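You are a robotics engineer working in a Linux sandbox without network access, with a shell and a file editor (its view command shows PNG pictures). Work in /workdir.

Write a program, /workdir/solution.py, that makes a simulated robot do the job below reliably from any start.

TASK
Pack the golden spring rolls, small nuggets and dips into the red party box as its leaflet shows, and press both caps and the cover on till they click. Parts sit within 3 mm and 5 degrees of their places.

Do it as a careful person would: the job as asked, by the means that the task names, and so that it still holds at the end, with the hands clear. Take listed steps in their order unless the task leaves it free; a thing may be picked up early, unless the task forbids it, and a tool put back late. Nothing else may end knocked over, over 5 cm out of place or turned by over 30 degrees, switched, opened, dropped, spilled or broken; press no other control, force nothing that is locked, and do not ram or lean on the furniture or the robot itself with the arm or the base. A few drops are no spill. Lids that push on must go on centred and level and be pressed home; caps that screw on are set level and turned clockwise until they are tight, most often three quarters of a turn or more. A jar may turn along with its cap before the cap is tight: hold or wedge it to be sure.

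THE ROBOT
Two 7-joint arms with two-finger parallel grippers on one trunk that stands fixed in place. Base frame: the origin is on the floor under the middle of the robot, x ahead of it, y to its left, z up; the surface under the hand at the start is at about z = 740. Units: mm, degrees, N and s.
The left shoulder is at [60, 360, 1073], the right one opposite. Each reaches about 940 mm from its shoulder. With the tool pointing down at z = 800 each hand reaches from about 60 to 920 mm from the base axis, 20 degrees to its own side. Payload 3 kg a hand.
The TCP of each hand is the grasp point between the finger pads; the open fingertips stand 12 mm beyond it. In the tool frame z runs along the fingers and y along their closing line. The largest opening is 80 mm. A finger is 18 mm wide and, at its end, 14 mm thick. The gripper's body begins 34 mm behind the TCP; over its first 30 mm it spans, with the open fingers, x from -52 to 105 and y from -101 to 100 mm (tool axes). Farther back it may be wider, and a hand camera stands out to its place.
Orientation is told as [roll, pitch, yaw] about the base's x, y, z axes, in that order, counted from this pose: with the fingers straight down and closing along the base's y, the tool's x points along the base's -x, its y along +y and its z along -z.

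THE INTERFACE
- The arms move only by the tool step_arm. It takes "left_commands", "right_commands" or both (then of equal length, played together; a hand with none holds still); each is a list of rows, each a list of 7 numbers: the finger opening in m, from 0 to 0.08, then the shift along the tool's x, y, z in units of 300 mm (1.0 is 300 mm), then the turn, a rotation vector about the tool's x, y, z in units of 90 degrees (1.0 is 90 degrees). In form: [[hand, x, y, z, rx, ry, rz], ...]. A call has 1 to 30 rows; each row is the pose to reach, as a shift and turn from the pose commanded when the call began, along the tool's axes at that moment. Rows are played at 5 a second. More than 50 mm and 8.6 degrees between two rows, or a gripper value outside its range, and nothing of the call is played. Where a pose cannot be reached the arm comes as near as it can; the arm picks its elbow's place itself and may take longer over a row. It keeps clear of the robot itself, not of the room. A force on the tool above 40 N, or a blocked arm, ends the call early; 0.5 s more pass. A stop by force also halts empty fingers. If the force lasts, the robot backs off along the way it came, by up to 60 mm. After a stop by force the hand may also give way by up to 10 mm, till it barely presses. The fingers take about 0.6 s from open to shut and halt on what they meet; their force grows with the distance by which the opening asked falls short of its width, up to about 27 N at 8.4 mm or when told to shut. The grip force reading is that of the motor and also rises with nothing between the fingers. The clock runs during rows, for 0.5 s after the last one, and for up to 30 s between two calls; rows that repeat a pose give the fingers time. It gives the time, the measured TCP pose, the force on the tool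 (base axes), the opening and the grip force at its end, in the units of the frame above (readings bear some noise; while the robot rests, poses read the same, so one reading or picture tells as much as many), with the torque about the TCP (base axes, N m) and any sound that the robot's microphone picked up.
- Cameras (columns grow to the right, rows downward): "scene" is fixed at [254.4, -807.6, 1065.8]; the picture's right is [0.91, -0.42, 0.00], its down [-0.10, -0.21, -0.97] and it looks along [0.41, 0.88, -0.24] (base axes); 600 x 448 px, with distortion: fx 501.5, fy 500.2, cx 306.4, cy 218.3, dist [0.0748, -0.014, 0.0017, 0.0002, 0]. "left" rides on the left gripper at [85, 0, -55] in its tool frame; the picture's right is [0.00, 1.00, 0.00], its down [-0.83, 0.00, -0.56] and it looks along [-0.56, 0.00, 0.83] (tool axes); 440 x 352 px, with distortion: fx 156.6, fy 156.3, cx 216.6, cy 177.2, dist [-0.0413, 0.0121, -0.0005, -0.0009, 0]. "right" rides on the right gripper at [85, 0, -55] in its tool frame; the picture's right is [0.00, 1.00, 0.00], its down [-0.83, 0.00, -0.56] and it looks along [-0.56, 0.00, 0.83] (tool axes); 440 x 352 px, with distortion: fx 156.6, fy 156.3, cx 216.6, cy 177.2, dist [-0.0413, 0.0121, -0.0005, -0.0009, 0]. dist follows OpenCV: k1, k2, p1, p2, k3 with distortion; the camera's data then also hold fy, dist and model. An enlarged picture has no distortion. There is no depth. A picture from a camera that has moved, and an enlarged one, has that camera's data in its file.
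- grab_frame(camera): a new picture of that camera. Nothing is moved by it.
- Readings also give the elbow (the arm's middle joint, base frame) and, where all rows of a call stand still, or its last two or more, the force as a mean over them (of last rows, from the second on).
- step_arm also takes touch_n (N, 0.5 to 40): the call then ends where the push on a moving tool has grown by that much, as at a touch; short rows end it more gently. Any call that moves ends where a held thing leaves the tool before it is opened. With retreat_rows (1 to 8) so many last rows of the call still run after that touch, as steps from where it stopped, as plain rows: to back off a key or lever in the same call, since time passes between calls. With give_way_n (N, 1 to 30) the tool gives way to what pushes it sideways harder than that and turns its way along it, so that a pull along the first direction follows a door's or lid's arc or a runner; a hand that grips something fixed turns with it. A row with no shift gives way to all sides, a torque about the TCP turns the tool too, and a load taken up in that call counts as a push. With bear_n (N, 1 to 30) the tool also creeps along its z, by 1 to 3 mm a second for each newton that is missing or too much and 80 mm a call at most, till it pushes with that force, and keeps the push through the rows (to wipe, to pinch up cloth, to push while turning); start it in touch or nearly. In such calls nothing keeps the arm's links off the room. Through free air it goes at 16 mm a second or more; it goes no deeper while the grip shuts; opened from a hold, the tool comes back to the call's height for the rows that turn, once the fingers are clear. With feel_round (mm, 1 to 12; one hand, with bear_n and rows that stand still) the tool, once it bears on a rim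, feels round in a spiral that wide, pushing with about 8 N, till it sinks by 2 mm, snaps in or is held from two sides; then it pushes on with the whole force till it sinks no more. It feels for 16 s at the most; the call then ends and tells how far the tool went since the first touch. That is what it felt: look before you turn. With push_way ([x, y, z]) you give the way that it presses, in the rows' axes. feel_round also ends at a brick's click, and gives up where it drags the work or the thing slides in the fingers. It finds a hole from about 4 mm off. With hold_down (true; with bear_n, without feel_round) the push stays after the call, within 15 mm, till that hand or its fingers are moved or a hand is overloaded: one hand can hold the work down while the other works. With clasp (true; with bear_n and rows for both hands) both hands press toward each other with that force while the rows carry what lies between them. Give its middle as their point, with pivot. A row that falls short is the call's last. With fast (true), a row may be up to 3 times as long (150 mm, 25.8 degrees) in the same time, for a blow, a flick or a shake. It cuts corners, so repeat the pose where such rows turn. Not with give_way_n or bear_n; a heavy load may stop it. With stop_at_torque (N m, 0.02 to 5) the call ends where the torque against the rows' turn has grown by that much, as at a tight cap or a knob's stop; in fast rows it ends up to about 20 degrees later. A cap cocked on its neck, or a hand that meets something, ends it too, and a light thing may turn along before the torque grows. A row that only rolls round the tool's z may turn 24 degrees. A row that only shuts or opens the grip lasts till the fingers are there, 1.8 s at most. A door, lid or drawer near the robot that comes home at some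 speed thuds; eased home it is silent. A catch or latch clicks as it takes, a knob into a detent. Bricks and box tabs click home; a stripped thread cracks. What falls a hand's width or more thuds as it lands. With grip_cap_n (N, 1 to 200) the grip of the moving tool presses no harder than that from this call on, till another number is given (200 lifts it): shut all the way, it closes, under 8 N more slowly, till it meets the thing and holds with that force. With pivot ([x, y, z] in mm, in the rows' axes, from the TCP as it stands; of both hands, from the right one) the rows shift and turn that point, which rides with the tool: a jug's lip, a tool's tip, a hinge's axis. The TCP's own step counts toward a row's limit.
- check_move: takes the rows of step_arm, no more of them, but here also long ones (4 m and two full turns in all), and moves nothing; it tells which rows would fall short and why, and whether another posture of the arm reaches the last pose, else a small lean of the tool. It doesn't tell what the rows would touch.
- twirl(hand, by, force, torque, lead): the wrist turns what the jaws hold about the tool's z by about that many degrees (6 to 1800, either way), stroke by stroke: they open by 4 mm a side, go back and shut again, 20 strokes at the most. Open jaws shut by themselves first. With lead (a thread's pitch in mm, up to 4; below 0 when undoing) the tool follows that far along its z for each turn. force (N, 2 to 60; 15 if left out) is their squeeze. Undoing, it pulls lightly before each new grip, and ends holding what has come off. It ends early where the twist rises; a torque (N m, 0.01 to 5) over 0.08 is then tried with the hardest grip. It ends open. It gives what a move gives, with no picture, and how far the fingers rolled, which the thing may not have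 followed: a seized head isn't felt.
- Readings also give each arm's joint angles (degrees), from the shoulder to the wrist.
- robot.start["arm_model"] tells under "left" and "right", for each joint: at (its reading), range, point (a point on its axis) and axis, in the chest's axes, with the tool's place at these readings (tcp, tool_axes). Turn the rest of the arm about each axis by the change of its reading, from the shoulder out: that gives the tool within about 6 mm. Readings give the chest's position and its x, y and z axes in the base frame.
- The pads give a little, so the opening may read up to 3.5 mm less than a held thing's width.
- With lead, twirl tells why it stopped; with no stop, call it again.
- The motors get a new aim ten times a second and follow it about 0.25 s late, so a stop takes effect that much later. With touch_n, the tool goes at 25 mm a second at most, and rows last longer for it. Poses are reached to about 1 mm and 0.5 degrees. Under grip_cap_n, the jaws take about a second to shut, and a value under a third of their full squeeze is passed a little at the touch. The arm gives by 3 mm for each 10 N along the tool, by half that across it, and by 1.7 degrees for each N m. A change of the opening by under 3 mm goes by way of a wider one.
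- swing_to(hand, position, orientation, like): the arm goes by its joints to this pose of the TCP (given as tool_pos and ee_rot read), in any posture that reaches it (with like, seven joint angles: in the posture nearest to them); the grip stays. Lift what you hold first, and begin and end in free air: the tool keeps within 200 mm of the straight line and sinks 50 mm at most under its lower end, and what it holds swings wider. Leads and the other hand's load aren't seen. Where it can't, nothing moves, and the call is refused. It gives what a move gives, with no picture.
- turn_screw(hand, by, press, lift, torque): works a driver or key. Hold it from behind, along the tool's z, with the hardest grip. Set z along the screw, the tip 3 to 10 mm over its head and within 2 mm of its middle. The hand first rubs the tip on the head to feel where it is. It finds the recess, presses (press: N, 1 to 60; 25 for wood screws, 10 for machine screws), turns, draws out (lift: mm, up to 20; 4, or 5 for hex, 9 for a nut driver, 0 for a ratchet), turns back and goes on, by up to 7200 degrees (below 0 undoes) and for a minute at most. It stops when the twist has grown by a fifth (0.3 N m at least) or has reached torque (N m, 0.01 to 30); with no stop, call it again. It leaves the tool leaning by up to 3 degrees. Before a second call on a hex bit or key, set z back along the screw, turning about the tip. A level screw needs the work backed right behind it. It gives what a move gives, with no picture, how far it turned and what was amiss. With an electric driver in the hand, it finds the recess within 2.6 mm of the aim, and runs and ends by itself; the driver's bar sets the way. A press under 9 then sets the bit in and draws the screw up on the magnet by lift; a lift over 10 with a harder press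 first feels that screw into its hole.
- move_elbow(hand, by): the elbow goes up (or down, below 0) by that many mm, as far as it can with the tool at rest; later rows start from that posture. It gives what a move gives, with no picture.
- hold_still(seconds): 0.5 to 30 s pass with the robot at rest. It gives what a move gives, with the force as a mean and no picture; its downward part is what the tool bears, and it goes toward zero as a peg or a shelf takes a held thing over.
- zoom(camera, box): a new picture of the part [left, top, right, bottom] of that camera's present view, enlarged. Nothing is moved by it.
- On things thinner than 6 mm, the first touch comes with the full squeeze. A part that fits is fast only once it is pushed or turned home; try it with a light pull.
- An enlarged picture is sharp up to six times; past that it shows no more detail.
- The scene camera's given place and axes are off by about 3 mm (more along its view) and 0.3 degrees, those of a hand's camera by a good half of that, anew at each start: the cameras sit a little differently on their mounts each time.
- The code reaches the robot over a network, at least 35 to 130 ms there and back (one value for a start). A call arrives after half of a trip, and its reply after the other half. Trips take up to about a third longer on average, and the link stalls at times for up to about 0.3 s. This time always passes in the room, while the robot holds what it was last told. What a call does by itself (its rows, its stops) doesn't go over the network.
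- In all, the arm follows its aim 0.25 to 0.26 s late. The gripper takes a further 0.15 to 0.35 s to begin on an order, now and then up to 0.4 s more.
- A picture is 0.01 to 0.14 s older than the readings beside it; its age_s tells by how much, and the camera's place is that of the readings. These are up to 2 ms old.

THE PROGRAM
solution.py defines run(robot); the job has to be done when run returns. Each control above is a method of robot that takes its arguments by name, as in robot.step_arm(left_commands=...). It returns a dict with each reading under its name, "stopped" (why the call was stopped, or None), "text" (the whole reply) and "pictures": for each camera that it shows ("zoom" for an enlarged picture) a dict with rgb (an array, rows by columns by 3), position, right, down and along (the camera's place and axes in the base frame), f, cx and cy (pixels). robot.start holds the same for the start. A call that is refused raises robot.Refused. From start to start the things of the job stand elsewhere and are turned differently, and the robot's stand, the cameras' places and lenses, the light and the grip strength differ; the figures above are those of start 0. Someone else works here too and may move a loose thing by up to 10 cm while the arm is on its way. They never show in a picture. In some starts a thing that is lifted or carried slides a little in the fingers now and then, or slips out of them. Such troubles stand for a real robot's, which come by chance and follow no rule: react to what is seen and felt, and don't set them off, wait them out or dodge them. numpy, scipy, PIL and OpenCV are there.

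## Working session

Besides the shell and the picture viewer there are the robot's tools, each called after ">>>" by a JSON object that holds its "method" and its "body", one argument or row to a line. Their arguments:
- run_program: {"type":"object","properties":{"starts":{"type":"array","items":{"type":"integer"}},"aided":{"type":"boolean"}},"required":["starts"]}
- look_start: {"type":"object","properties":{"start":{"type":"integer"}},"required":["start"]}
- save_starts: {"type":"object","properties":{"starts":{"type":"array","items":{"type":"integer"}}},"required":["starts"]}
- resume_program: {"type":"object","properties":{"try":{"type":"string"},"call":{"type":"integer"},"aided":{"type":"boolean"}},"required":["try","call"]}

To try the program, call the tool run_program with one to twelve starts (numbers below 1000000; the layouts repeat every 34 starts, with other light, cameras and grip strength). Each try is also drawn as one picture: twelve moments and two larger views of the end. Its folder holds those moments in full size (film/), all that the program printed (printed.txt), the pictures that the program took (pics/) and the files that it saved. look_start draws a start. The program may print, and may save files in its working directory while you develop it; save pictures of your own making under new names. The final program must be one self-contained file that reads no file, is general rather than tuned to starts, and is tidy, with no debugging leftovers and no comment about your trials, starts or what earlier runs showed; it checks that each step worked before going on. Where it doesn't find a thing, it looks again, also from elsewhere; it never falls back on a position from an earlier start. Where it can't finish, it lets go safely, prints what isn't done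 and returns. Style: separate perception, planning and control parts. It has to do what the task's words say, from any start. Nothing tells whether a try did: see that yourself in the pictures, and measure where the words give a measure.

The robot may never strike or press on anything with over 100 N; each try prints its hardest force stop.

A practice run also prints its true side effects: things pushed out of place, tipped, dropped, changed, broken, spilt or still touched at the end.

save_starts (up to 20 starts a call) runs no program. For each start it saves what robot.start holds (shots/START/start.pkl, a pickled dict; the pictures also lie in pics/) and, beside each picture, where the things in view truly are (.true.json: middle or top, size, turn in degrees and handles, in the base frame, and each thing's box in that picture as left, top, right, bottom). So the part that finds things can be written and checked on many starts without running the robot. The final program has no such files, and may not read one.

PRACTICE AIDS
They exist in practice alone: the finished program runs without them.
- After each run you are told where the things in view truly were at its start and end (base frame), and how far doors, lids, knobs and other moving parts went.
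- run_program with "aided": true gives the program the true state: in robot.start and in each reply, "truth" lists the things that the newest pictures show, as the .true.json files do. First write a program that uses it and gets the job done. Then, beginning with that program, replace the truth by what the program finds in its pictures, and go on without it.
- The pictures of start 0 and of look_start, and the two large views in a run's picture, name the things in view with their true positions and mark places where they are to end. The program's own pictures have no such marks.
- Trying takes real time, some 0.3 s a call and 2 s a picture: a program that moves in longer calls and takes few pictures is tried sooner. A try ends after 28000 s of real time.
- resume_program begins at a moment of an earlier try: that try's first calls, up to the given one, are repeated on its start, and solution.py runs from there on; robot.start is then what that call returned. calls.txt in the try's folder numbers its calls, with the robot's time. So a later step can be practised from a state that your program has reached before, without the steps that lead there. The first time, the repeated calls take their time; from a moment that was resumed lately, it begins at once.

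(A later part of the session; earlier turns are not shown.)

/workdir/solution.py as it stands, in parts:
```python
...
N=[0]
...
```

View /workdir/viz/a.png

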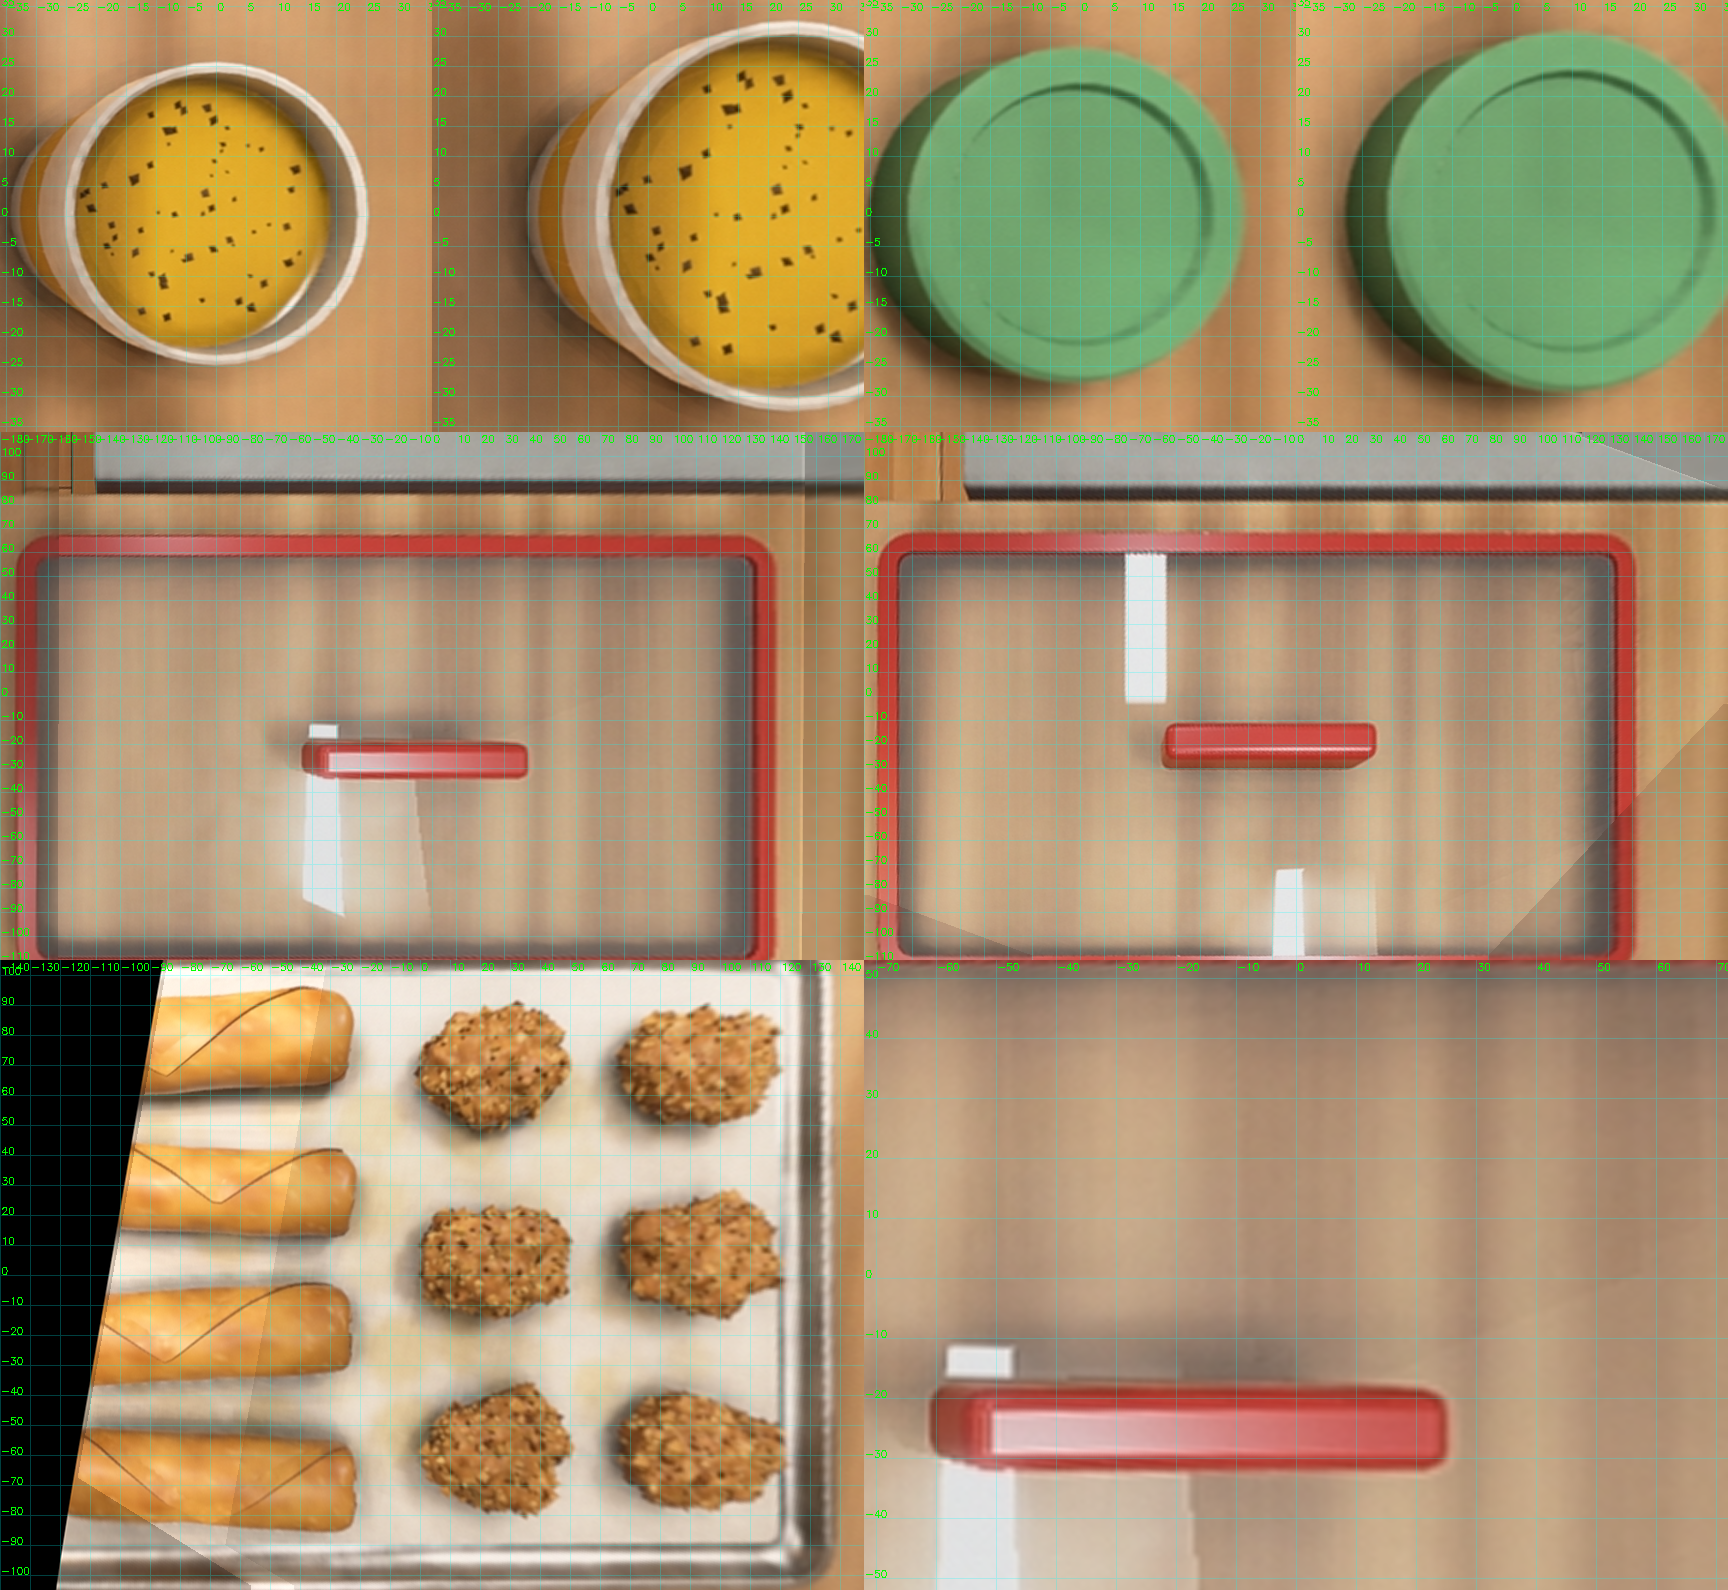

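```bash
cd /workdir; mkdir -p src; cat > src/a_head.py <<'EOF'
"""Packs the party box as its leaflet shows: dividers, rack, rolls, nuggets, dips, caps, cover.

Lengths are in mm, angles in degrees, forces in N. Poses are 4 x 4 matrices in the base frame.
"""
from collections import namedtuple

import cv2
import numpy as np
from scipy.ndimage import map_coordinates
from scipy.spatial.transform import Rotation

# =====================================================================================
# Geometry
# =====================================================================================

TABLE = 740.0
TIP = 12.0  # the fingertips stand this far beyond the TCP


def pose(x=0.0, y=0.0, z=0.0, yaw=0.0):
    c, s = np.cos(np.radians(yaw)), np.sin(np.radians(yaw))
    return np.array([[c, -s, 0, x], [s, c, 0, y], [0, 0, 1, z], [0, 0, 0, 1.0]])


def twist(step):
    """Pose from a shift and a rotation vector."""
    out = np.eye(4)
    out[:3, :3] = cv2.Rodrigues(np.radians(np.asarray(step[3:6], float)))[0]
    out[:3, 3] = step[:3]
    return out


def untwist(T):
    return np.r_[T[:3, 3], Rotation.from_matrix(T[:3, :3]).as_rotvec(degrees=True)]


inv = np.linalg.inv
DOWN = np.diag([-1.0, 1.0, -1.0, 1.0])  # the tool's axes when the fingers point down


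def tool_at(x, y, z, yaw=0.0, pitch=0.0, roll=0.0):
    """Tool pose with the fingers down; at yaw 0 the camera is on the robot's side."""
    return pose(x, y, z, yaw) @ twist([0, 0, 0, 0, pitch, 0]) @ twist([0, 0, 0, roll, 0, 0]) @ DOWN


def apply(T, points):
    return np.asarray(points, float) @ T[:3, :3].T + T[:3, 3]


def wrap(angle, period=360.0):
    return (angle + period / 2) % period - period / 2


def yaw_of(T):
    """Heading of a part, taken from its y axis; it holds for a tool pointing down, too."""
    return float(np.degrees(np.arctan2(-T[0, 1], T[1, 1])))


def tilt_of(T):
    return float(np.degrees(np.arccos(np.clip(abs(T[2, 2]), 0, 1))))


def shifted(T, dx=0.0, dy=0.0, dz=0.0):
    return pose(dx, dy, dz) @ T


def at_height(T, z):
    return shifted(T, dz=z - T[2, 3])


def apart(a, b):
    """Level distance between two poses."""
    return float(np.hypot(*(a[:2, 3] - b[:2, 3])))


def unit(v):
    return v / (np.linalg.norm(v, axis=-1, keepdims=True) + 1e-12)

EOF
cat > src/b_view.py <<'EOF'

# =====================================================================================
# Perception: pictures and edge fitting
# =====================================================================================

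MOUNT = np.array([[0, -0.8272, -0.5619, 85], [1, 0, 0, 0], [0, -0.5619, 0.8272, -55], [0, 0, 0, 1.0]])


class View:
    """A picture of a hand camera with the tool pose at which it was taken."""

    def __init__(self, picture, tool, mount, gap):
        self.rgb = np.asarray(picture["rgb"], np.float32)
        self.f = np.array([picture["f"], picture.get("fy", picture["f"])])
        self.centre = np.array([picture["cx"], picture["cy"]])
        self.dist = picture.get("dist")
        self.tool, self.gap = tool, gap
        self.camera = tool @ mount
        self.eye = self.camera[:3, 3]
        self.channels = {}

    def project(self, points, camera=None):
        camera = self.camera if camera is None else camera
        local = (np.asarray(points, float) - camera[:3, 3]) @ camera[:3, :3]
        depth = np.maximum(local[..., 2], 1e-3)
        x, y = np.clip(local[..., 0] / depth, -3, 3), np.clip(local[..., 1] / depth, -3, 3)
        if self.dist is not None:
            k1, k2, p1, p2, k3 = self.dist
            r2 = x * x + y * y
            gain = 1 + r2 * (k1 + r2 * (k2 + r2 * k3))
            x, y = (x * gain + 2 * p1 * x * y + p2 * (r2 + 2 * x * x),
                    y * gain + p1 * (r2 + 2 * y * y) + 2 * p2 * x * y)
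        return np.stack([x, y], -1) * self.f + self.centre

    def channel(self, name):
        if name not in self.channels:
            self.channels[name] = cv2.GaussianBlur(CHANNELS[name](*cv2.split(self.rgb)), (0, 0), 0.6)
        return self.channels[name]

    def sees(self, points):
        """Which points lie in the picture and are not hidden by the hand's own body or fingers."""
        uv = self.project(points)
        height, width = self.rgb.shape[:2]
        inside = (uv > 2).all(-1) & (uv[..., 0] < width - 3) & (uv[..., 1] < height - 3)
        to_tool = inv(self.tool)
        eye = apply(to_tool, self.eye)
        ray = apply(to_tool, points) - eye
        inside &= ray[..., 2] > -0.27 * ray[..., 0]
        for face in (12.0, 0.0, -12.0):
            share = (face - eye[0]) / np.minimum(ray[..., 0], -1e-6)
            side = abs(eye[1] + share * ray[..., 1]) - self.gap / 2
            z = eye[2] + share * ray[..., 2]
            thick = np.interp(z, [-22, -5, 0], [28, 18, 16.5])
            hollow = np.interp(z, [-22, -7, -6], [8, 5, -1.5])
            inside &= ~((share < 1) & (z < TIP + 1.5) & (side > hollow) & (side < thick))
        return inside


CHANNELS = {
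    "red": lambda r, g, b: r,
}

# Points on a part's edge, the edge's direction there, and the side on which a channel is higher.
Edge = namedtuple("Edge", "points along high channel")
Fit = namedtuple("Fit", "pose support spread")


def line_edge(start, end, high, channel, pitch=3.0):
    start, end = np.array(start, float), np.array(end, float)
    count = max(2, int(np.linalg.norm(end - start) / pitch))
    points = np.linspace(start, end, count)
    return Edge(points, np.tile(unit(end - start), (count, 1)), np.tile(np.array(high, float), (count, 1)), channel)


def find_edge(view, edge, T, reach):
    """Searches across a projected edge; gives the points that show, their pixels, normals and strength."""
    world = apply(T, edge.points)
    keep = view.sees(world)
    world = world[keep]
    uv = view.project(world)
    along = unit(view.project(world + 0.3 * edge.along[keep] @ T[:3, :3].T) - uv)
    normal = np.stack([along[:, 1], -along[:, 0]], 1)
    across = ((view.project(world + 0.3 * edge.high[keep] @ T[:3, :3].T) - uv) * normal).sum(1)
    normal *= np.where(across < 0, -1, 1)[:, None]
    pixels_per_mm = view.f[0] / np.maximum((world - view.eye) @ view.camera[:3, 2], 20)
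    span = np.maximum(reach * pixels_per_mm, 1.5)
    steps = np.arange(-span.max(initial=2) - 2, span.max(initial=2) + 2.01, 0.5)
    samples = uv[:, None] + steps[None, :, None] * normal[:, None]
    profile = map_coordinates(view.channel(edge.channel), [samples[..., 1], samples[..., 0]], order=1, mode="nearest")
    slope, steps = profile[:, 2:] - profile[:, :-2], steps[1:-1]
    nearness = np.where(abs(steps) <= span[:, None], 1 - 0.4 * (steps / span[:, None]) ** 2, 0)
    best = (slope * nearness).argmax(1)
    strength = slope[np.arange(len(best)), best]
    weight = np.clip(slope - 0.6 * strength[:, None], 0, None) * (abs(steps - steps[best][:, None]) < 2.1)
    offset = (weight * steps).sum(1) / (weight.sum(1) + 1e-9)
    return edge.points[keep], uv + offset[:, None] * normal, normal / pixels_per_mm[:, None], strength


def find_edges(view, edges, T, reach):
    """Clear edge points of a part in one view, and the number of points that were looked for."""
    found = [find_edge(view, edge, T, reach) for edge in edges]
    clear = [f[3] > max(3.0, 0.25 * np.percentile(f[3], 75)) if len(f[3]) else np.zeros(0, bool) for f in found]
    points, pixels, normals = (np.concatenate([f[k][c] for f, c in zip(found, clear)]) for k in range(3))
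    return points, pixels, normals, sum(len(c) for c in clear)


def solve(residuals, x, sigma, scale):
    """Robust Gauss-Newton with a prior of the given widths about zero; gives x and its uncertainty."""
    x, free = x.copy(), np.flatnonzero(sigma)
    prior = (0.6 / sigma[free]) ** 2
    for _ in range(5):
        r = residuals(x)
        J = np.stack([(residuals(x + 0.02 * np.eye(len(x))[k]) - r) / 0.02 for k in free], 1)
        weighted = J / (1 + (r / scale) ** 2)[:, None]
        H = weighted.T @ J + np.diag(prior)
        x[free] -= np.linalg.solve(H, weighted.T @ r + prior * x[free])
    spread = np.zeros(len(x))
    spread[free] = 0.6 * np.sqrt(np.diag(inv(H)))
    return x, spread


def fit_part(views, edges_of, start, sigma, reaches=(6, 3, 1.5), tolerance=0.7):
    """Moves a part's model, within the freedoms that sigma leaves, onto the edges in the pictures."""
    x, sigma = np.zeros(6), np.array(sigma, float)
    for reach in reaches:
        T = start @ twist(x)
        found = [find_edges(view, edges_of(apply(inv(T), view.eye)), T, reach) for view in views]

        def residuals(x):
            T = start @ twist(x)
            return np.concatenate([((view.project(apply(T, points)) - pixels) * normals).sum(1)
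                                   for view, (points, pixels, normals, _) in zip(views, found)])

        x, spread = solve(residuals, x, sigma, max(0.25 * reach, 0.5 * tolerance))
    support = (abs(residuals(x)) < tolerance).sum() / max(sum(f[3] for f in found), 20)
    return Fit(start @ twist(x), support, spread)


def box_edges(eye):
    """The rim's inner edge, from the black inside to the red rim."""
    return ([line_edge((-140, s * 85, 52), (140, s * 85, 52), (0, s, 0), "red") for s in (-1, 1)]
            + [line_edge((s * 150, -75, 52), (s * 150, 75, 52), (s, 0, 0), "red") for s in (-1, 1)])


def calibrate(views, box):
    """Finds how a camera sits on its hand, from views of the box taken at different headings."""
    x = np.zeros(12)
    sigma = np.array([20, 20, 0.1, 0, 0, 10, 2, 2, 4, 0.25, 0.25, 0.25])
    for reach in (9, 5, 2.5, 1.5):
        for view in views:
            view.camera = view.tool @ MOUNT @ twist(x[6:])
            view.eye = view.camera[:3, 3]
        found = [find_edges(view, box_edges(None), box @ twist(x), reach) for view in views]

        def residuals(x):
            T, mount = box @ twist(x), MOUNT @ twist(x[6:])
            return np.concatenate([((view.project(apply(T, points), view.tool @ mount) - pixels) * normals).sum(1)
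                                   for view, (points, pixels, normals, _) in zip(views, found)])

        x, spread = solve(residuals, x, sigma, max(0.25 * reach, 0.4))
    support = (abs(residuals(x)) < 0.8).sum() / max(sum(f[3] for f in found), 20)
    return MOUNT @ twist(x[6:]), Fit(box @ twist(x), support, spread[:6])

EOF
cat > src/f_hand.py <<'EOF'

# =====================================================================================
# Control
# =====================================================================================


class Hand:
    """One arm with its gripper and camera."""

    def __init__(self, robot, side):
        self.robot, self.side = robot, side
        self.mount = MOUNT
        self.read(robot.start)
        self.aim = self.pose  # the commanded pose, from which a call's rows count
        self.opening = min(self.gap, 80.0)

    def read(self, reply):
        self.reply = reply
        self.pose = np.eye(4)
        self.pose[:3, :3] = Rotation.from_euler("xyz", reply[self.side + "_ee_rot"], degrees=True).as_matrix()
        self.pose = shifted(self.pose @ DOWN, *reply[self.side + "_tool_pos"])
        self.gap = reply[self.side + "_finger_gap"]
        self.force = np.array(reply[self.side + "_force"])

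    def row(self, goal):
        step = untwist(inv(self.aim) @ goal)
        return [self.opening / 1000, *(step[:3] / 300).tolist(), *(step[3:] / 90).tolist()]

    def play(self, path, **options):
        """Plays up to 30 poses; tells whether the arm went through to the last one."""
        self.read(self.robot.step_arm(**{self.side + "_commands": [self.row(p) for p in path]}, **options))
        through = not self.reply["stopped"] and "out of reach" not in self.reply["text"]
        self.aim = path[-1] if through and "bear_n" not in options else self.pose
        return through

    def move(self, *goals, step=40.0, opening=None, rest=1, **options):
        """Goes through the goals in straight lines, at most `step` mm a row."""
        if opening is not None:
            self.opening = float(np.clip(opening, 0, 80))
        path, here = [], self.aim
        for goal in goals:
            change = untwist(inv(here) @ goal)
            count = int(max(np.linalg.norm(change[:3]) / step, np.linalg.norm(change[3:]) / 8.0)) + 1
            path += [here @ twist(change * k / count) for k in range(1, count + 1)]
            here = goal
        path += [here] * rest
        while path:
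            size = 30
            while np.linalg.norm(untwist(inv(self.aim) @ path[:size][-1])[3:]) > 170:
                size -= 1
            if not self.play(path[:size], **options):
                return False
            path = path[size:]
        return True

    def settle(self, goal, within=0.45):
        """Takes out what is left of the arm's error at a goal in free air."""
        for _ in range(4):
            error = untwist(inv(self.pose) @ goal)
            if np.linalg.norm(error[:2]) < within and abs(error[2]) < 2 * within and np.linalg.norm(error[3:]) < 0.4:
                break
            self.aim = goal @ twist(-0.8 * error)
            self.move(goal)
        self.aim = self.pose if np.linalg.norm(untwist(inv(self.pose) @ self.aim)[:3]) > 2 else self.aim

    def fingers(self, opening, **options):
        self.move(opening=opening, rest=4, **options)
        return self.gap

    def look(self, at=None, zoom=1.0):
        """A picture, enlarged about a point if one is given."""
        if at is None:
            picture = self.robot.grab_frame(camera=self.side)["pictures"][self.side]
        else:
            whole = View(self.robot.start["pictures"][self.side], self.pose, self.mount, self.gap)
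            size = np.array(whole.rgb.shape[1::-1])
            middle = np.clip(whole.project(at), size / zoom / 2, size - size / zoom / 2)
            box = np.round(np.r_[middle - size / zoom / 2, middle + size / zoom / 2]).astype(int).tolist()
            picture = self.robot.zoom(camera=self.side, box=box)["pictures"]["zoom"]
        return View(picture, self.pose, self.mount, self.gap)

EOF
cat > src/dev.py <<'EOF'

# ---- development harness
import pickle as _pk, time as _time
np.set_printoptions(precision=1, suppress=True, linewidth=200)
DEV = dict(n=0, tag='', truth=[], t=0, call=0)
_logf = open('log.txt', 'w')
def log(*a):
    print('[%d %.0f]' % (DEV['call'], DEV['t']), *a, file=_logf); _logf.flush()
class Spy:
    def __init__(s, r): s._r = r; s.start = r.start; s.Refused = r.Refused; DEV['truth'] = r.start.get('truth', [])
    def __getattr__(s, n):
        f = getattr(s._r, n)
        def g(**k):
            r = f(**k); DEV['call'] += 1
            DEV['t'] = r.get('t', DEV['t'])
            if r.get('pictures'): DEV['truth'] = r.get('truth', []); DEV['pic'] = list(r['pictures'].values())[0]
            if n != 'check_move':
                odd = [l for l in r['text'].split('\n') if not l.startswith(('left_', 'right_', 'chest', 't: ', 'left joints', 'right joints', 'stops so far', 'taken', 'truth')) and ' times; it has' not in l]
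                if odd: log('   !', n, [o[:170] for o in odd])
            return r
        return g
_look = Hand.look
def _look2(self, *a, **k):
    v = _look(self, *a, **k); DEV['n'] += 1; v.name = 'v%03d' % DEV['n']
    pic = {k: x for k, x in DEV['pic'].items() if k != 'rgb'}
    _pk.dump(dict(pic=pic, tool=v.tool, mount=self.mount, gap=v.gap, side=self.side, tag=DEV['tag'], truth=DEV['truth'], call=DEV['call']), open(v.name + '.pkl', 'wb'))
    cv2.imwrite(v.name + '.png', DEV['pic']['rgb'][:, :, ::-1])
    return v
Hand.look = _look2
def tpose(t): return pose(*t['centre'], t['yaw'])
def truths(name): return [t for t in DEV['truth'] if name in t['name']]
def p4(T): return np.r_[T[:3, 3], yaw_of(T)].round(1)
EOF
cat > src/exp1.py <<'EOF'
def run(robot):
    robot = Spy(robot)
    L, R = Hand(robot, 'left'), Hand(robot, 'right')
    T0 = list(DEV['truth'])
    get = lambda n: [tpose(t) for t in T0 if n in t['name']]
    S = dict(box=at_height(get('party box')[0], 740))
    PARK = dict(left=tool_at(430, 450, 1000), right=tool_at(430, -450, 1000))
    def other(h): return R if h is L else L
    def use(h):
        o = other(h)
        if apart(o.pose, PARK[o.side]) > 20: o.move(at_height(o.aim, max(900, o.aim[2, 3])), PARK[o.side])
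    def over(x, y, z, yaw=90, **k): return S['box'] @ tool_at(x, y, z, yaw, **k)
    for h in (R, L):
        use(h); views = []; DEV['tag'] = 'cal'
        for g in (over(0, 30, 190), over(-20, 0, 230, 10), over(20, 0, 230, 170)):
            h.move(g, rest=2); views.append(h.look())
        h.mount, f = calibrate(views, S['box']); S['box'] = at_height(f.pose, 740)
        log(h.side, untwist(inv(MOUNT) @ h.mount), p4(f.pose), f.support)
    def seebox(h):
        v = h.look(); f = fit_part([v], box_edges, S['box'], [10, 10, 0, 0, 0, 5])
        log('box', p4(f.pose), round(f.support, 2), f.spread * 10, v.name); S['box'] = f.pose
    def report(name, near):
        c = [t for t in truths(name)]
        if not c: log('  no truth', name); return
        t = min(c, key=lambda t: np.linalg.norm(np.array(t['centre']) - near[:3, 3]))
        log('  TRUTH', name, 'rel', p4(inv(near) @ tpose(t)), 'tilt', t['tilt'], t['size'], t['centre'])
        return tpose(t)
    def err(h, g): return untwist(inv(g) @ h.pose)
    def pick(h, name, g, opening, force):
        use(h); DEV['tag'] = 'pre ' + name
        h.move(at_height(h.aim, max(h.aim[2, 3], 860)), at_height(g, 860), opening=80, rest=2)
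        h.look(); h.look(g[:3, 3], 2.5)
        h.move(shifted(g, dz=25), opening=opening); e0 = err(h, shifted(g, dz=25)); h.move(g, step=8); log('pick', name, e0, err(h, g), h.force)
        h.fingers(0, grip_cap_n=force); h.fingers(0); log('  grip', h.gap, h.force)
        h.move(shifted(g, dz=20), step=10); h.move(at_height(g, 860)); log('  lifted', h.gap)
        DEV['tag'] = 'held ' + name; h.look(); report(name, h.pose @ DOWN)
    def hover(h, name, goal):
        g = at_height(S['box'] @ goal, 860); h.move(g, rest=2); DEV['tag'] = 'hover ' + name; seebox(h); report(name, h.pose @ DOWN); h.look(h.pose[:3, 3], 2); log('  gap', h.gap)
    def after(h, name, place):
        h.move(at_height(h.aim, 860)); h.move(opening=80, rest=3); DEV['tag'] = 'after ' + name
        h.look((S['box'] @ place)[:3, 3], 2.5); seebox(h); return report(name, S['box'] @ place)
    for x, d in zip((84, -32), sorted(get('divider'), key=lambda p: p[1, 3])):
        pick(L, 'divider', tool_at(*d[:2, 3], 787, yaw_of(d) + 90), 14, 20)
        goal = tool_at(x, 0, 44, 90); hover(L, 'divider', goal); g = S['box'] @ goal
        L.move(shifted(g, dz=53)); e0 = err(L, shifted(g, dz=53)); L.settle(shifted(g, dz=53)); log('  settle', e0, err(L, shifted(g, dz=53)))
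        L.move(shifted(g, dz=-2), step=3, touch_n=4); log('  down', err(L, g), L.force)
        L.fingers(14); after(L, 'divider', pose(x, 0, 25))
    d = get('rack')[0]
    pick(L, 'rack', d @ tool_at(0, 0, 9, 90), 66, 15)
    goal = tool_at(-92, 0, 21, 90); hover(L, 'rack', goal); g = S['box'] @ goal
    L.move(shifted(g, dz=40)); L.settle(shifted(g, dz=40))
    L.move(shifted(g, dz=-2), step=3, touch_n=3); log('  down', err(L, g), L.force)
    L.fingers(59); after(L, 'rack', pose(-92, 0, 12))
    for (h, y, off), d in zip(((L, 57, -2), (L, 19, 0), (R, -57, 2), (R, -19, 0)), sorted(get('roll')[1:], key=lambda p: -p[1, 3])):
        pick(h, 'spring', tool_at(*d[:2, 3], 764, yaw_of(d)), 40, 8)
        goal = tool_at(-92, y + off, 47, 0); hover(h, 'spring', goal); g = S['box'] @ goal
        h.move(shifted(g, dz=25)); h.move(g, step=5, touch_n=3); e0 = err(h, g); h.settle(g); log('  down', e0, err(h, g), h.force)
        h.fingers(32); log('  open', h.gap, h.force); after(h, 'spring', pose(-92, y, 22.5))
    cells = [(x, y) for y in (56.7, 0, -56.7) for x in (-2, 54)]
    for (x, y), d in zip(cells, get('nugget')):
        h = R
        pick(h, 'nugget', tool_at(*d[:2, 3], 763.5, yaw_of(d)), 52, 8)
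        goal = tool_at(x, y, 60.5, 90); hover(h, 'nugget', goal); g = S['box'] @ goal
        h.move(shifted(g, dz=25)); h.move(g, step=5, touch_n=3); e0 = err(h, g); h.settle(g); log('  down', e0, err(h, g), h.force)
        h.fingers(46); log('  open', h.gap, h.force); after(h, 'nugget', pose(x, y, 13.5, 90))
    for name, y in (('mustard', 42.5), ('chili', -42.5)):
        d = get(name)[0]; h = R
        pick(h, name, tool_at(*d[:2, 3], 776, yaw_of(S['box']) + 90), 62, 8)
        goal = tool_at(118, y, 47, 180); hover(h, name, goal); g = S['box'] @ goal
        h.move(shifted(g, dz=25)); h.move(g, step=5, touch_n=3); e0 = err(h, g); h.settle(g); log('  down', e0, err(h, g), h.force)
        h.fingers(53); log('  open', h.gap, h.force); after(h, name, pose(118, y, 19))
    DEV['tag'] = 'caps'; R.move(tool_at(740, -160, 880), rest=2); R.look(); R.look([830, -160, 745], 2.5); log(truths('cap'))
    use(L); DEV['tag'] = 'cover'; L.move(tool_at(670, 490, 900), rest=2); L.look(); L.look([670, 490, 745], 2); log(truths('cover'))
EOF
cat > mk.sh <<'EOF'
#!/bin/bash
cd /workdir; cat src/[a-h]_*.py > solution.py; for f in "$@"; do cat src/$f.py >> solution.py; done; python3 -m py_compile solution.py
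EOF
chmod +x mk.sh; ./mk.sh dev exp1
```

```text
(no output)
```

>>> {"method": "run_program", "body": {
  "starts": [0],
  "aided": true
}}

```text
start 0: the program ran to its end; ended at 437 s after 352 calls; force stops 0; side effects: none; picture: runs/008_start0/film.png
truly, at the start (base frame, mm): party box middle [557.0, 101.0, 766.0], turned -81.0 degrees; gold divider middle [552.0, 340.0, 768.0], turned -102.0 degrees; gold divider middle [546.0, 310.0, 768.0], turned -102.0 degrees; roll rack middle [751.0, 271.0, 749.0], turned 3.0 degrees; golden spring roll middle [503.0, -166.0, 755.0], turned 13.0 degrees; golden spring roll middle [515.0, -213.0, 755.0], turned 8.0 degrees; golden spring roll middle [520.0, -261.0, 755.0], turned 12.0 degrees; golden spring roll middle [532.0, -307.0, 755.0], turned 7.0 degrees; small nugget middle [601.0, -157.0, 754.0], turned 18.0 degrees; small nugget middle [612.0, -220.0, 754.0], turned 0.0 degrees; small nugget middle [624.0, -283.0, 754.0], turned 14.0 degrees; small nugget middle [668.0, -145.0, 754.0], turned 4.0 degrees; small nugget middle [679.0, -208.0, 754.0], turned 22.0 degrees; small nugget middle [691.0, -271.0, 754.0], turned 7.0 degrees; chili dip cup middle [725.0, 114.0, 756.0], turned -82.0 degrees; mustard dip cup middle [739.0, -35.0, 756.0], turned -117.0 degrees
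truly, at the end (base frame, mm): party box middle [558.0, 101.0, 766.0], turned -82.0 degrees; gold divider middle [553.0, 133.0, 766.0], turned -82.0 degrees; gold divider middle [570.0, 20.0, 766.0], turned -82.0 degrees; golden spring roll middle [601.0, 201.0, 763.0], turned -82.0 degrees; golden spring roll middle [564.0, 196.0, 763.0], turned -82.0 degrees; golden spring roll middle [485.0, 181.0, 765.0], turned -82.0 degrees; golden spring roll middle [527.0, 190.0, 763.0], turned -82.0 degrees; small nugget middle [616.0, 112.0, 754.0], turned 5.0 degrees; small nugget middle [558.0, 103.0, 754.0], turned 8.0 degrees; small nugget middle [503.0, 96.0, 754.0], turned 5.0 degrees; chili dip cup middle [725.0, 114.0, 756.0], turned -82.0 degrees; mustard dip cup middle [616.0, -11.0, 760.0], turned -28.0 degrees; dip cup cap middle [812.0, -142.0, 745.0], turned -96.0 degrees; dip cup cap middle [902.0, -224.0, 745.0], turned -127.0 degrees; party box cover middle [673.0, 481.0, 757.0], turned 0.0 degrees; handle button middle [633.0, 643.0, 748.0], turned -90.0 degrees
```

```bash
cd /workdir; cut -c1-200 runs/008_start0/log.txt
```

```text
[7 15] right [ 2.6  0.3  1.3 -0.1 -0.2  0.2] [557.3 101.4 740.  -81.8] 0.9603729603729604
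[14 30] left [-0.1 -0.1  6.1  0.  -0.1  0.2] [557.4 101.2 740.  -81.7] 0.9242424242424242
[19 37] pick divider [-0.  -0.6 -0.5 -0.  -0.3 -0.2] [-0.1 -0.6 -0.5 -0.  -0.2 -0.2] [-0.5  0.8  0.1]
[21 41]   grip 3.4 [ 0.1  0.  -0.2]
[23 43]   lifted 3.4
[24 43]   TRUTH divider rel [ -0.3   0.8 -20.1 -90.2] tilt 0 [4.0, 169.0, 44.0] [546.0, 311.0, 840.0]
[26 46] box [557.6 101.4 740.  -81.7] 0.98 [0.9 0.7 0.  0.  0.  0.5] v010
[26 46]   TRUTH divider rel [ -0.6   0.1 -19.3 -90.1] tilt 0 [4.0, 169.0, 44.0] [568.0, 18.0, 841.0]
[27 46]   gap 3.4
[32 51]   settle [ 0.5 -0.4  0.2 -0.1 -0.   0.3] [-0.1  0.6  0.1 -0.1 -0.   0.2]
[33 56]    ! step_arm ["stopped in row 20 (left hand): the force on the tool changed by as much as was asked; the commanded pose now lies on the row's line, as far along as the tool got"]
[33 56]   down [-0.9 -0.3 -1.6  0.6 -0.2  0.2] [ 0.5 -0.2  0. ]
[38 60] box [558.   99.1 740.  -81.9] 0.97 [1.  0.7 0.  0.  0.  0.5] v013
[38 60]   TRUTH divider rel [-2.   0.5  1.  -0.1] tilt 0 [4.0, 169.0, 44.0] [570.0, 18.0, 766.0]
[43 67] pick divider [ 0.9 -0.2 -0.7 -0.   0.1  0.1] [ 0.7 -0.   0.  -0.   0.2  0.1] [ 1.3 -0.4 -0.1]
[45 70]   grip 3.5 [ 0.3 -0.1  0.3]
[47 73]   lifted 3.5
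[48 73]   TRUTH divider rel [  0.6  -0.2 -18.9 -90. ] tilt 0 [4.0, 169.0, 44.0] [552.0, 340.0, 841.0]
[50 75] box [557.4  99.6 740.  -81.9] 0.87 [1.1 0.6 0.  0.  0.  0.4] v017
[50 75]   TRUTH divider rel [  1.1  -0.1 -18.6 -89.8] tilt 0 [4.0, 169.0, 44.0] [554.0, 131.0, 842.0]
[51 75]   gap 3.5
[53 77]   settle [ 0.6  0.5 -0.6  0.   0.   0.3] [-0.1 -0.2  0.6  0.   0.  -0.2]
[54 82]    ! step_arm ["stopped in row 20 (left hand): the force on the tool changed by as much as was asked; the commanded pose now lies on the row's line, as far along as the tool got"]
[54 82]   down [-0.4 -0.7 -0.8  0.   0.1 -0.2] [0.1 0.2 0.4]
[59 87] box [558.1  99.5 740.  -81.9] 0.91 [1.1 0.6 0.  0.  0.  0.4] v020
[59 87]   TRUTH divider rel [ 0.2  0.4  1.  -0.1] tilt 0 [4.0, 169.0, 44.0] [554.0, 131.0, 766.0]
[64 94] pick rack [-0.3  0.9  0.2 -0.1 -0.1 -0.2] [ 0.1 -0.3  0.2 -0.1 -0.1 -0.2] [-0.9  0.  -0.5]
[66 97]   grip 55.9 [ 0.2 -0.3  0.4]
[68 100]   lifted 55.9
[69 100]   TRUTH rack rel [ -0.    0.2  -8.8 -90.2] tilt 0 [109.0, 156.0, 18.0] [751.0, 272.0, 852.0]
[71 103] box [557.1 100.2 740.  -82.2] 0.74 [1.3 0.8 0.  0.  0.  0.6] v024
[71 103]   TRUTH rack rel [ -0.4  -0.4  -9.4 -89.9] tilt 0 [109.0, 156.0, 18.0] [545.0, 190.0, 851.0]
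[72 103]   gap 55.9
[78 112]    ! step_arm ["stopped in row 16 (left hand): the force on the tool changed by as much as was asked; the commanded pose now lies on the row's line, as far along as the tool got"]
[78 112]   down [-1.   0.3 -0.9 -0.  -0.2 -0.1] [-0.4 -0.3  0. ]
[83 116] box [557.4 101.7 740.  -82. ] 0.9 [1.  0.8 0.  0.  0.  0.5] v027
[83 116]   TRUTH rack rel [-0.1  0.4  1.  -0. ] tilt 0 [109.0, 156.0, 18.0] [545.0, 193.0, 753.0]
[88 123] pick spring [ 0.6  1.1  0.   0.1  0.  -0. ] [ 0.6  0.  -0.2  0.1  0.   0.1] [ 0.2 -0.3  0.9]
[90 127]   grip 27.5 [-0.1 -0.5  0.7]
[92 129]   lifted 27.5
[93 129]   TRUTH spring rel [ 0.7  0.2 -9.   0. ] tilt 0 [99.0, 29.0, 23.0] [504.0, -164.0, 852.0]
[95 133] box [557.4 100.9 740.  -81.9] 0.66 [0.9 1.  0.  0.  0.  0.7] v031
[95 133]   TRUTH spring rel [ 0.7  0.3 -8.8 -0.4] tilt 0 [99.0, 29.0, 23.0] [599.0, 200.0, 851.0]
[96 133]   gap 27.5
[101 139]   down [-0.2 -0.3 -0.3 -0.2  0.1 -0.3] [-0.4  0.  -0.4  0.2  0.1  0.2] [-0.1 -0.3 -0.5]
[102 140]   open 31.9 [-1.   0.  -0.8]
[106 143] box [558.3 101.1 740.  -82. ] 0.75 [0.8 0.7 0.  0.  0.  0.5] v034
[106 143]   TRUTH spring rel [ 0.1 -0.9  0.5 -0. ] tilt 0 [99.0, 29.0, 23.0] [601.0, 200.0, 763.0]
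[111 150] pick spring [-0.2  0.4  1.2 -0.1 -0.2 -0. ] [ -1.1  -4.6 -13.2   2.   -0.3   0.3] [-5.6  2.3 22.6]
[113 153]   grip 27.7 [ 0.  -0.6  3.2]
[115 156]   lifted 27.7
[116 156]   TRUTH spring rel [-1.2  0.1 -8.5 -0.1] tilt 4 [99.0, 29.0, 23.0] [516.0, -213.0, 851.0]
[118 159] box [557.7 100.9 740.  -81.9] 0.79 [0.8 1.  0.  0.  0.  0.6] v038
[118 159]   TRUTH spring rel [-0.9 -0.1 -8.2  0.7] tilt 3 [99.0, 29.0, 23.0] [564.0, 197.0, 852.0]
[119 159]   gap 27.7
[121 163]   down [ 0.1 -0.1 -0.1  0.1 -0.  -0.2] [ 0.1 -0.1 -0.1  0.1 -0.  -0.2] [-0.2 -0.1 -0.4]
[122 164]   open 31.9 [ 1.2 -0.4 -0.4]
[126 167] box [558.3 100.8 740.  -82.2] 0.83 [0.8 0.7 0.  0.  0.  0.4] v041
[126 167]   TRUTH spring rel [-1.5 -0.5  0.5  0.2] tilt 0 [99.0, 29.0, 23.0] [564.0, 196.0, 763.0]
[132 176] pick spring [ 0.7  0.1 -1.7  0.1  0.1 -0.2] [ 0.3  0.1 -1.4  0.1  0.1 -0.2] [ 0.1 -0.2 -0.2]
[134 180]   grip 25.1 [ 0.7 -0.1  0.6]
[136 183]   lifted 25.0
[137 183]   TRUTH spring rel [ 1.8 -0.3 -7.9 -0.2] tilt 70 [99.0, 29.0, 23.0] [520.0, -262.0, 853.0]
[139 186] box [558.6 101.2 740.  -82. ] 0.72 [0.9 0.8 0.  0.  0.  0.5] v045
[139 186]   TRUTH spring rel [ 2.5  0.3 -8.   0.2] tilt 70 [99.0, 29.0, 23.0] [491.0, 182.0, 853.0]
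[140 186]   gap 25.1
[146 194]   down [-0.4 -0.7 -0.5  0.1 -0.1  0.2] [-0.6 -0.4  0.2 -0.1  0.2 -0.3] [-0.7  0.1  0. ]
[147 195]   open 32.1 [ 0.3  0.3 -0.3]
[151 198] box [557.8 101.  740.  -82.1] 0.78 [0.9 0.7 0.  0.  0.  0.5] v048
[151 198]   TRUTH spring rel [ 2.7 -4.2  2.5  0.1] tilt 44 [99.0, 29.0, 23.0] [485.0, 181.0, 765.0]
[156 205] pick spring [-1.4 -1.6  0.2 -0.1  0.  -0.2] [-0.6 -0.7 -0.2 -0.  -0.1 -0. ] [ 1.  -0.3  3. ]
[158 209]   grip 27.8 [-0.3 -0.4  0.9]
[160 212]   lifted 27.8
[161 212]   TRUTH spring rel [-0.3  0.3 -9.  -0.2] tilt 0 [99.0, 29.0, 23.0] [532.0, -308.0, 851.0]
[163 215] box [558.3 101.3 740.  -82. ] 0.57 [0.8 1.2 0.  0.  0.  0.8] v052
[163 215]   TRUTH spring rel [-0.2  0.6 -8.1 -0.2] tilt 0 [99.0, 29.0, 23.0] [527.0, 190.0, 851.0]
[164 215]   gap 27.8
[166 218]   down [-0.2 -0.1  0.1 -0.1  0.  -0.2] [-0.2 -0.1  0.1 -0.1  0.  -0.2] [ 0.   0.  -0.3]
[167 220]   open 31.7 [-0.3 -0.2 -0.4]
[171 223] box [557.2 101.1 740.  -82.2] 0.64 [0.9 0.8 0.  0.  0.  0.5] v055
[171 223]   TRUTH spring rel [-0.3  0.2  0.5  0.2] tilt 0 [99.0, 29.0, 23.0] [526.0, 190.0, 763.0]
[176 231] pick nugget [-0.8  0.7  0.9 -0.1 -0.1 -0.3] [-0.8 -0.2  0.2 -0.1  0.  -0.2] [ 0.4  0.1 -0.6]
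[178 235]   grip 37.8 [ 0.2  1.7 -0.2]
[180 237]   lifted 37.8
[181 237]   TRUTH nugget rel [ 3.2 -0.1 -8.5 -0.2] tilt 0 [49.0, 38.0, 21.0] [605.0, -156.0, 852.0]
[183 240] box [558.2 102.5 740.  -81.9] 0.8 [1.5 0.9 0.  0.  0.  0.6] v059
[183 240]   TRUTH nugget rel [ 3.7  0.3 -8.8 -1. ] tilt 0 [49.0, 38.0, 21.0] [616.0, 111.0, 852.0]
[184 240]   gap 37.8
[186 243]   down [ 0.1  0.2 -0.8 -0.   0.1  0.1] [ 0.1  0.2 -0.8 -0.   0.1  0.1] [-1.2 -0.9  0.5]
[187 244]   open 45.5 [-0.3 -0.2  0.9]
[191 247] box [557.7 102.3 740.  -82.1] 0.81 [1.5 0.9 0.  0.  0.  0.6] v062
[191 247]   TRUTH nugget rel [ 4.5  0.3  8.5 -1.9] tilt 31 [49.0, 38.0, 21.0] [618.0, 113.0, 762.0]
[196 253] pick nugget [-2.   0.6 -0.9 -0.1  0.   0. ] [-1.5  0.   0.   0.   0.1  0. ] [ 0.3 -0.2  0.3]
[198 257]   grip 37.3 [0.3 0.  0. ]
[200 260]   lifted 37.3
[201 260]   TRUTH nugget rel [ 1.8  0.3 -8.5 -0. ] tilt 0 [49.0, 38.0, 21.0] [615.0, -219.0, 851.0]
[203 262] box [558.  101.1 740.  -82.1] 0.93 [1.1 1.  0.  0.  0.  0.6] v066
[203 262]   TRUTH nugget rel [ 1.4  0.4 -9.3 -0.1] tilt 0 [49.0, 38.0, 21.0] [623.0, 57.0, 850.0]
[204 262]   gap 37.3
[206 265]   down [-0.1 -0.2 -0.1  0.1 -0.1 -0.1] [-0.1 -0.2 -0.1  0.1 -0.1 -0.1] [ 0.7  0.3 -0.7]
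[207 267]   open 46.2 [0.  0.6 0. ]
[211 270] box [558.  101.3 740.  -82.3] 0.97 [1.1 0.9 0.  0.  0.  0.6] v069
[211 270]   TRUTH nugget rel [ 1.5 -0.6  0.5  0.3] tilt 0 [49.0, 38.0, 21.0] [623.0, 55.0, 754.0]
[216 277] pick nugget [-1.5  0.3 -0.4  0.2 -0.  -0.2] [-1.2  0.3 -0.7  0.1 -0.2 -0.2] [ 0.2 -0.9  0.2]
[218 281]   grip 37.3 [-0.8 -0.1  0.5]
[220 283]   lifted 37.3
[221 283]   TRUTH nugget rel [  0.3  -0.1 -10.1  -0.1] tilt 0 [49.0, 38.0, 21.0] [625.0, -283.0, 849.0]
[223 286] box [557.1 101.5 740.  -82.1] 0.52 [1.5 0.5 0.  0.  0.  0.4] v073
[223 286]   TRUTH nugget rel [-0.1  0.4 -9.5 -0.2] tilt 0 [49.0, 38.0, 21.0] [558.0, 103.0, 850.0]
[224 286]   gap 37.3
[226 289]   down [-0.2 -0.3  0.3 -0.2  0.  -0.3] [-0.2 -0.3  0.3 -0.2  0.  -0.3] [-0.9  0.4 -0.3]
[227 291]   open 46.4 [ 0.8  0.9 -0.4]
[231 294] box [557.1 101.5 740.  -82.1] 0.67 [1.4 0.5 0.  0.  0.  0.4] v076
[231 294]   TRUTH nugget rel [ 0.1 -0.5  0.5  0.1] tilt 0 [49.0, 38.0, 21.0] [557.0, 103.0, 754.0]
[236 300] pick nugget [ 0.2  0.8 -0.2 -0.2 -0.1 -0.1] [-0.4 -0.1 -0.2 -0.1 -0.1 -0.1] [-0.6  0.9 -0.6]
[238 304]   grip 37.6 [-0.4  0.1 -0.3]
[240 306]   lifted 37.6
[241 306]   TRUTH nugget rel [ 2.7 -0.4 -9.4 -1.1] tilt 0 [49.0, 38.0, 21.0] [671.0, -145.0, 852.0]
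[243 309] box [557.4 100.7 740.  -82.1] 0.78 [1.  0.6 0.  0.  0.  0.4] v080
[243 309]   TRUTH nugget rel [ 2.9 -0.4 -9.4 -1.4] tilt 0 [49.0, 38.0, 21.0] [568.0, 47.0, 851.0]
[244 309]   gap 37.6
[247 313]   down [-0.6 -0.2  0.1 -0.  -0.1 -0.4] [-0.1  0.2  0.2  0.  -0.1  0.1] [-0.2  0.1  0.7]
[248 314]   open 46.7 [0.3 0.4 0.3]
[252 317] box [557.5 100.6 740.  -82.1] 0.81 [1.1 0.6 0.  0.  0.  0.5] v083
[252 317]   TRUTH nugget rel [ 2.2  0.6  0.5 -0.9] tilt 0 [49.0, 38.0, 21.0] [567.0, 48.0, 754.0]
[257 324] pick nugget [ 0.4 -1.3  0.1 -0.   0.2  0.3] [ 0.9 -0.6 -0.2 -0.3 -0.1  0.3] [-0.3 -0.2 -0.4]
[259 328]   grip 37.7 [-0.2 -0.8 -0.2]
[261 330]   lifted 37.7
[262 330]   TRUTH nugget rel [ 4.4  0.2 -9.7 -0.7] tilt 0 [49.0, 38.0, 21.0] [681.0, -207.0, 850.0]
[264 333] box [557.6 100.7 740.  -82. ] 0.59 [1.5 0.8 0.  0.  0.  0.5] v087
[264 333]   TRUTH nugget rel [ 4.2 -0.3 -9.6 -0.1] tilt 0 [49.0, 38.0, 21.0] [505.0, 95.0, 850.0]
[265 333]   gap 37.7
[271 340]   down [-0.2 -0.7  0.1  0.   0.1 -0.1] [ 0.2  0.1  0.2 -0.1 -0.6 -0.1] [-0.8 -0.8 -0.3]
[272 342]   open 46.3 [-0.5  0.   0.4]
[276 345] box [557.5 100.9 740.  -82. ] 0.78 [1.4 0.7 0.  0.  0.  0.5] v090
[276 345]   TRUTH nugget rel [ 2.   0.8  0.5 -3. ] tilt 0 [49.0, 38.0, 21.0] [503.0, 96.0, 754.0]
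[281 352] pick nugget [ 1.5 -0.4 -0.6 -0.2 -0.5  0.2] [ 1.  -0.2 -0.7 -0.1 -0.3  0.3] [ 0.2 -1.1 -0.1]
[283 356]   grip 37.8 [ 0.7 -0.3  0.3]
[285 358]   lifted 37.8
[286 358]   TRUTH nugget rel [ 2.9 -0.2 -9.7 -0.7] tilt 0 [49.0, 38.0, 21.0] [692.0, -272.0, 850.0]
[288 361] box [557.7 100.7 740.  -82. ] 0.71 [1.3 0.8 0.  0.  0.  0.5] v094
[288 361]   TRUTH nugget rel [ 2.3  0.2 -9.8 -0.8] tilt 0 [49.0, 38.0, 21.0] [509.0, 39.0, 850.0]
[289 361]   gap 37.8
[295 368]   down [ 1.  -0.1  0.   0.  -0.4  0.2] [-0.   0.7  0.3  0.1  0.3  0.2] [ 0.3  0.9 -0.6]
[296 370]   open 46.5 [-0.5  0.3 -0.6]
[300 373] box [557.8 102.2 740.  -82. ] 0.73 [1.6 0.7 0.  0.  0.  0.5] v097
[300 373]   TRUTH nugget rel [ 1.7 -1.1  0.5 -1. ] tilt 0 [49.0, 38.0, 21.0] [511.0, 40.0, 754.0]
[305 378] pick mustard [ 0.2  0.5  0.4  0.3  0.1 -0.3] [ 0.2  0.8  0.6  0.3  0.1 -0.2] [-0.6  0.3 -0.3]
[307 382]   grip 49.6 [0.3 0.9 1.1]
[309 385]   lifted 49.6
[310 385]   TRUTH mustard rel [  -0.6    0.1  -18.8 -125.3] tilt 0 [51.0, 51.0, 32.0] [738.0, -34.0, 841.0]
[312 388] box [557.4 100.7 740.  -82.3] 0.64 [1.  0.9 0.  0.  0.  0.5] v101
[312 388]   TRUTH mustard rel [   0.1    0.4  -18.7 -125. ] tilt 1 [51.0, 51.0, 32.0] [616.0, -8.0, 841.0]
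[313 388]   gap 49.6
[316 392]   down [-0.8 -0.2  1.  -0.3  0.  -0.3] [ 0.3 -0.1  0.3  0.1  0.3  0.2] [-0.8 -0.3 -0.1]
[317 394]   open 52.5 [ 0.7  0.  -0.3]
[321 396] box [557.9 101.3 740.  -82.1] 0.65 [1.1 0.8 0.  0.  0.  0.5] v104
[321 396]   TRUTH mustard rel [ 1.2 -0.4  1.  54.1] tilt 0 [51.0, 51.0, 32.0] [616.0, -11.0, 760.0]
[322 400]    ! step_arm ['right hand out of reach, approached as far as the arm can: row 13 (row 13: the arm is stretched; short by 9.0 mm and 4.0 degrees)']
[325 402]    ! step_arm ['right hand out of reach, approached as far as the arm can: row 1 (row 1: the arm is stretched; short by 20.0 mm and 1.0 degrees)']
[326 403]    ! step_arm ['right hand out of reach, approached as far as the arm can: row 3 (row 3: the arm is stretched; short by 9.0 mm and 0.0 degrees)']
[326 403] pick chili [  7.5  -5.4 -49.7   0.1  -0.2  -3.4] [  7.9  -6.1 -60.7   0.1  -0.3  -2.4] [ 0.4  0.2 -0.1]
[328 411]   grip 0.5 [ 0.   0.4 -0.6]
[329 412]    ! step_arm ['right hand out of reach, approached as far as the arm can: row 2 (row 2: the arm is stretched; short by 9.0 mm and 1.0 degrees)']
[330 412]    ! step_arm ['right hand out of reach, approached as far as the arm can: row 1 (row 1: the arm is stretched; short by 22.0 mm and 2.0 degrees)']
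[330 412]   lifted 0.5
[331 412]   TRUTH chili rel [  7.2   5.1 -82.1 -91.3] tilt 0 [51.0, 51.0, 32.0] [725.0, 114.0, 756.0]
[333 416] box [559.  100.7 740.  -82.4] 0.67 [1.2 0.9 0.  0.  0.  0.7] v108
[333 416]   TRUTH chili rel [ 106.3 -210.1 -104.8 -179.9] tilt 0 [51.0, 51.0, 32.0] [725.0, 114.0, 756.0]
[334 416]   gap 0.5
[340 423]   down [-0.7  0.4 -0.6 -0.1 -0.3  0.2] [ 0.3 -0.3 -0.4  0.  -0.1  0. ] [ 0.1 -0.2 -0.1]
[341 425]   open 53.0 [0.1 0.1 0.7]
[345 428] box [557.3 100.6 740.  -82. ] 0.63 [1.  0.7 0.  0.  0.  0.5] v111
[345 428]   TRUTH chili rel [-107.8  210.5   -3.    -0. ] tilt 0 [51.0, 51.0, 32.0] [725.0, 114.0, 756.0]
[348 432] []
[352 437] []
```

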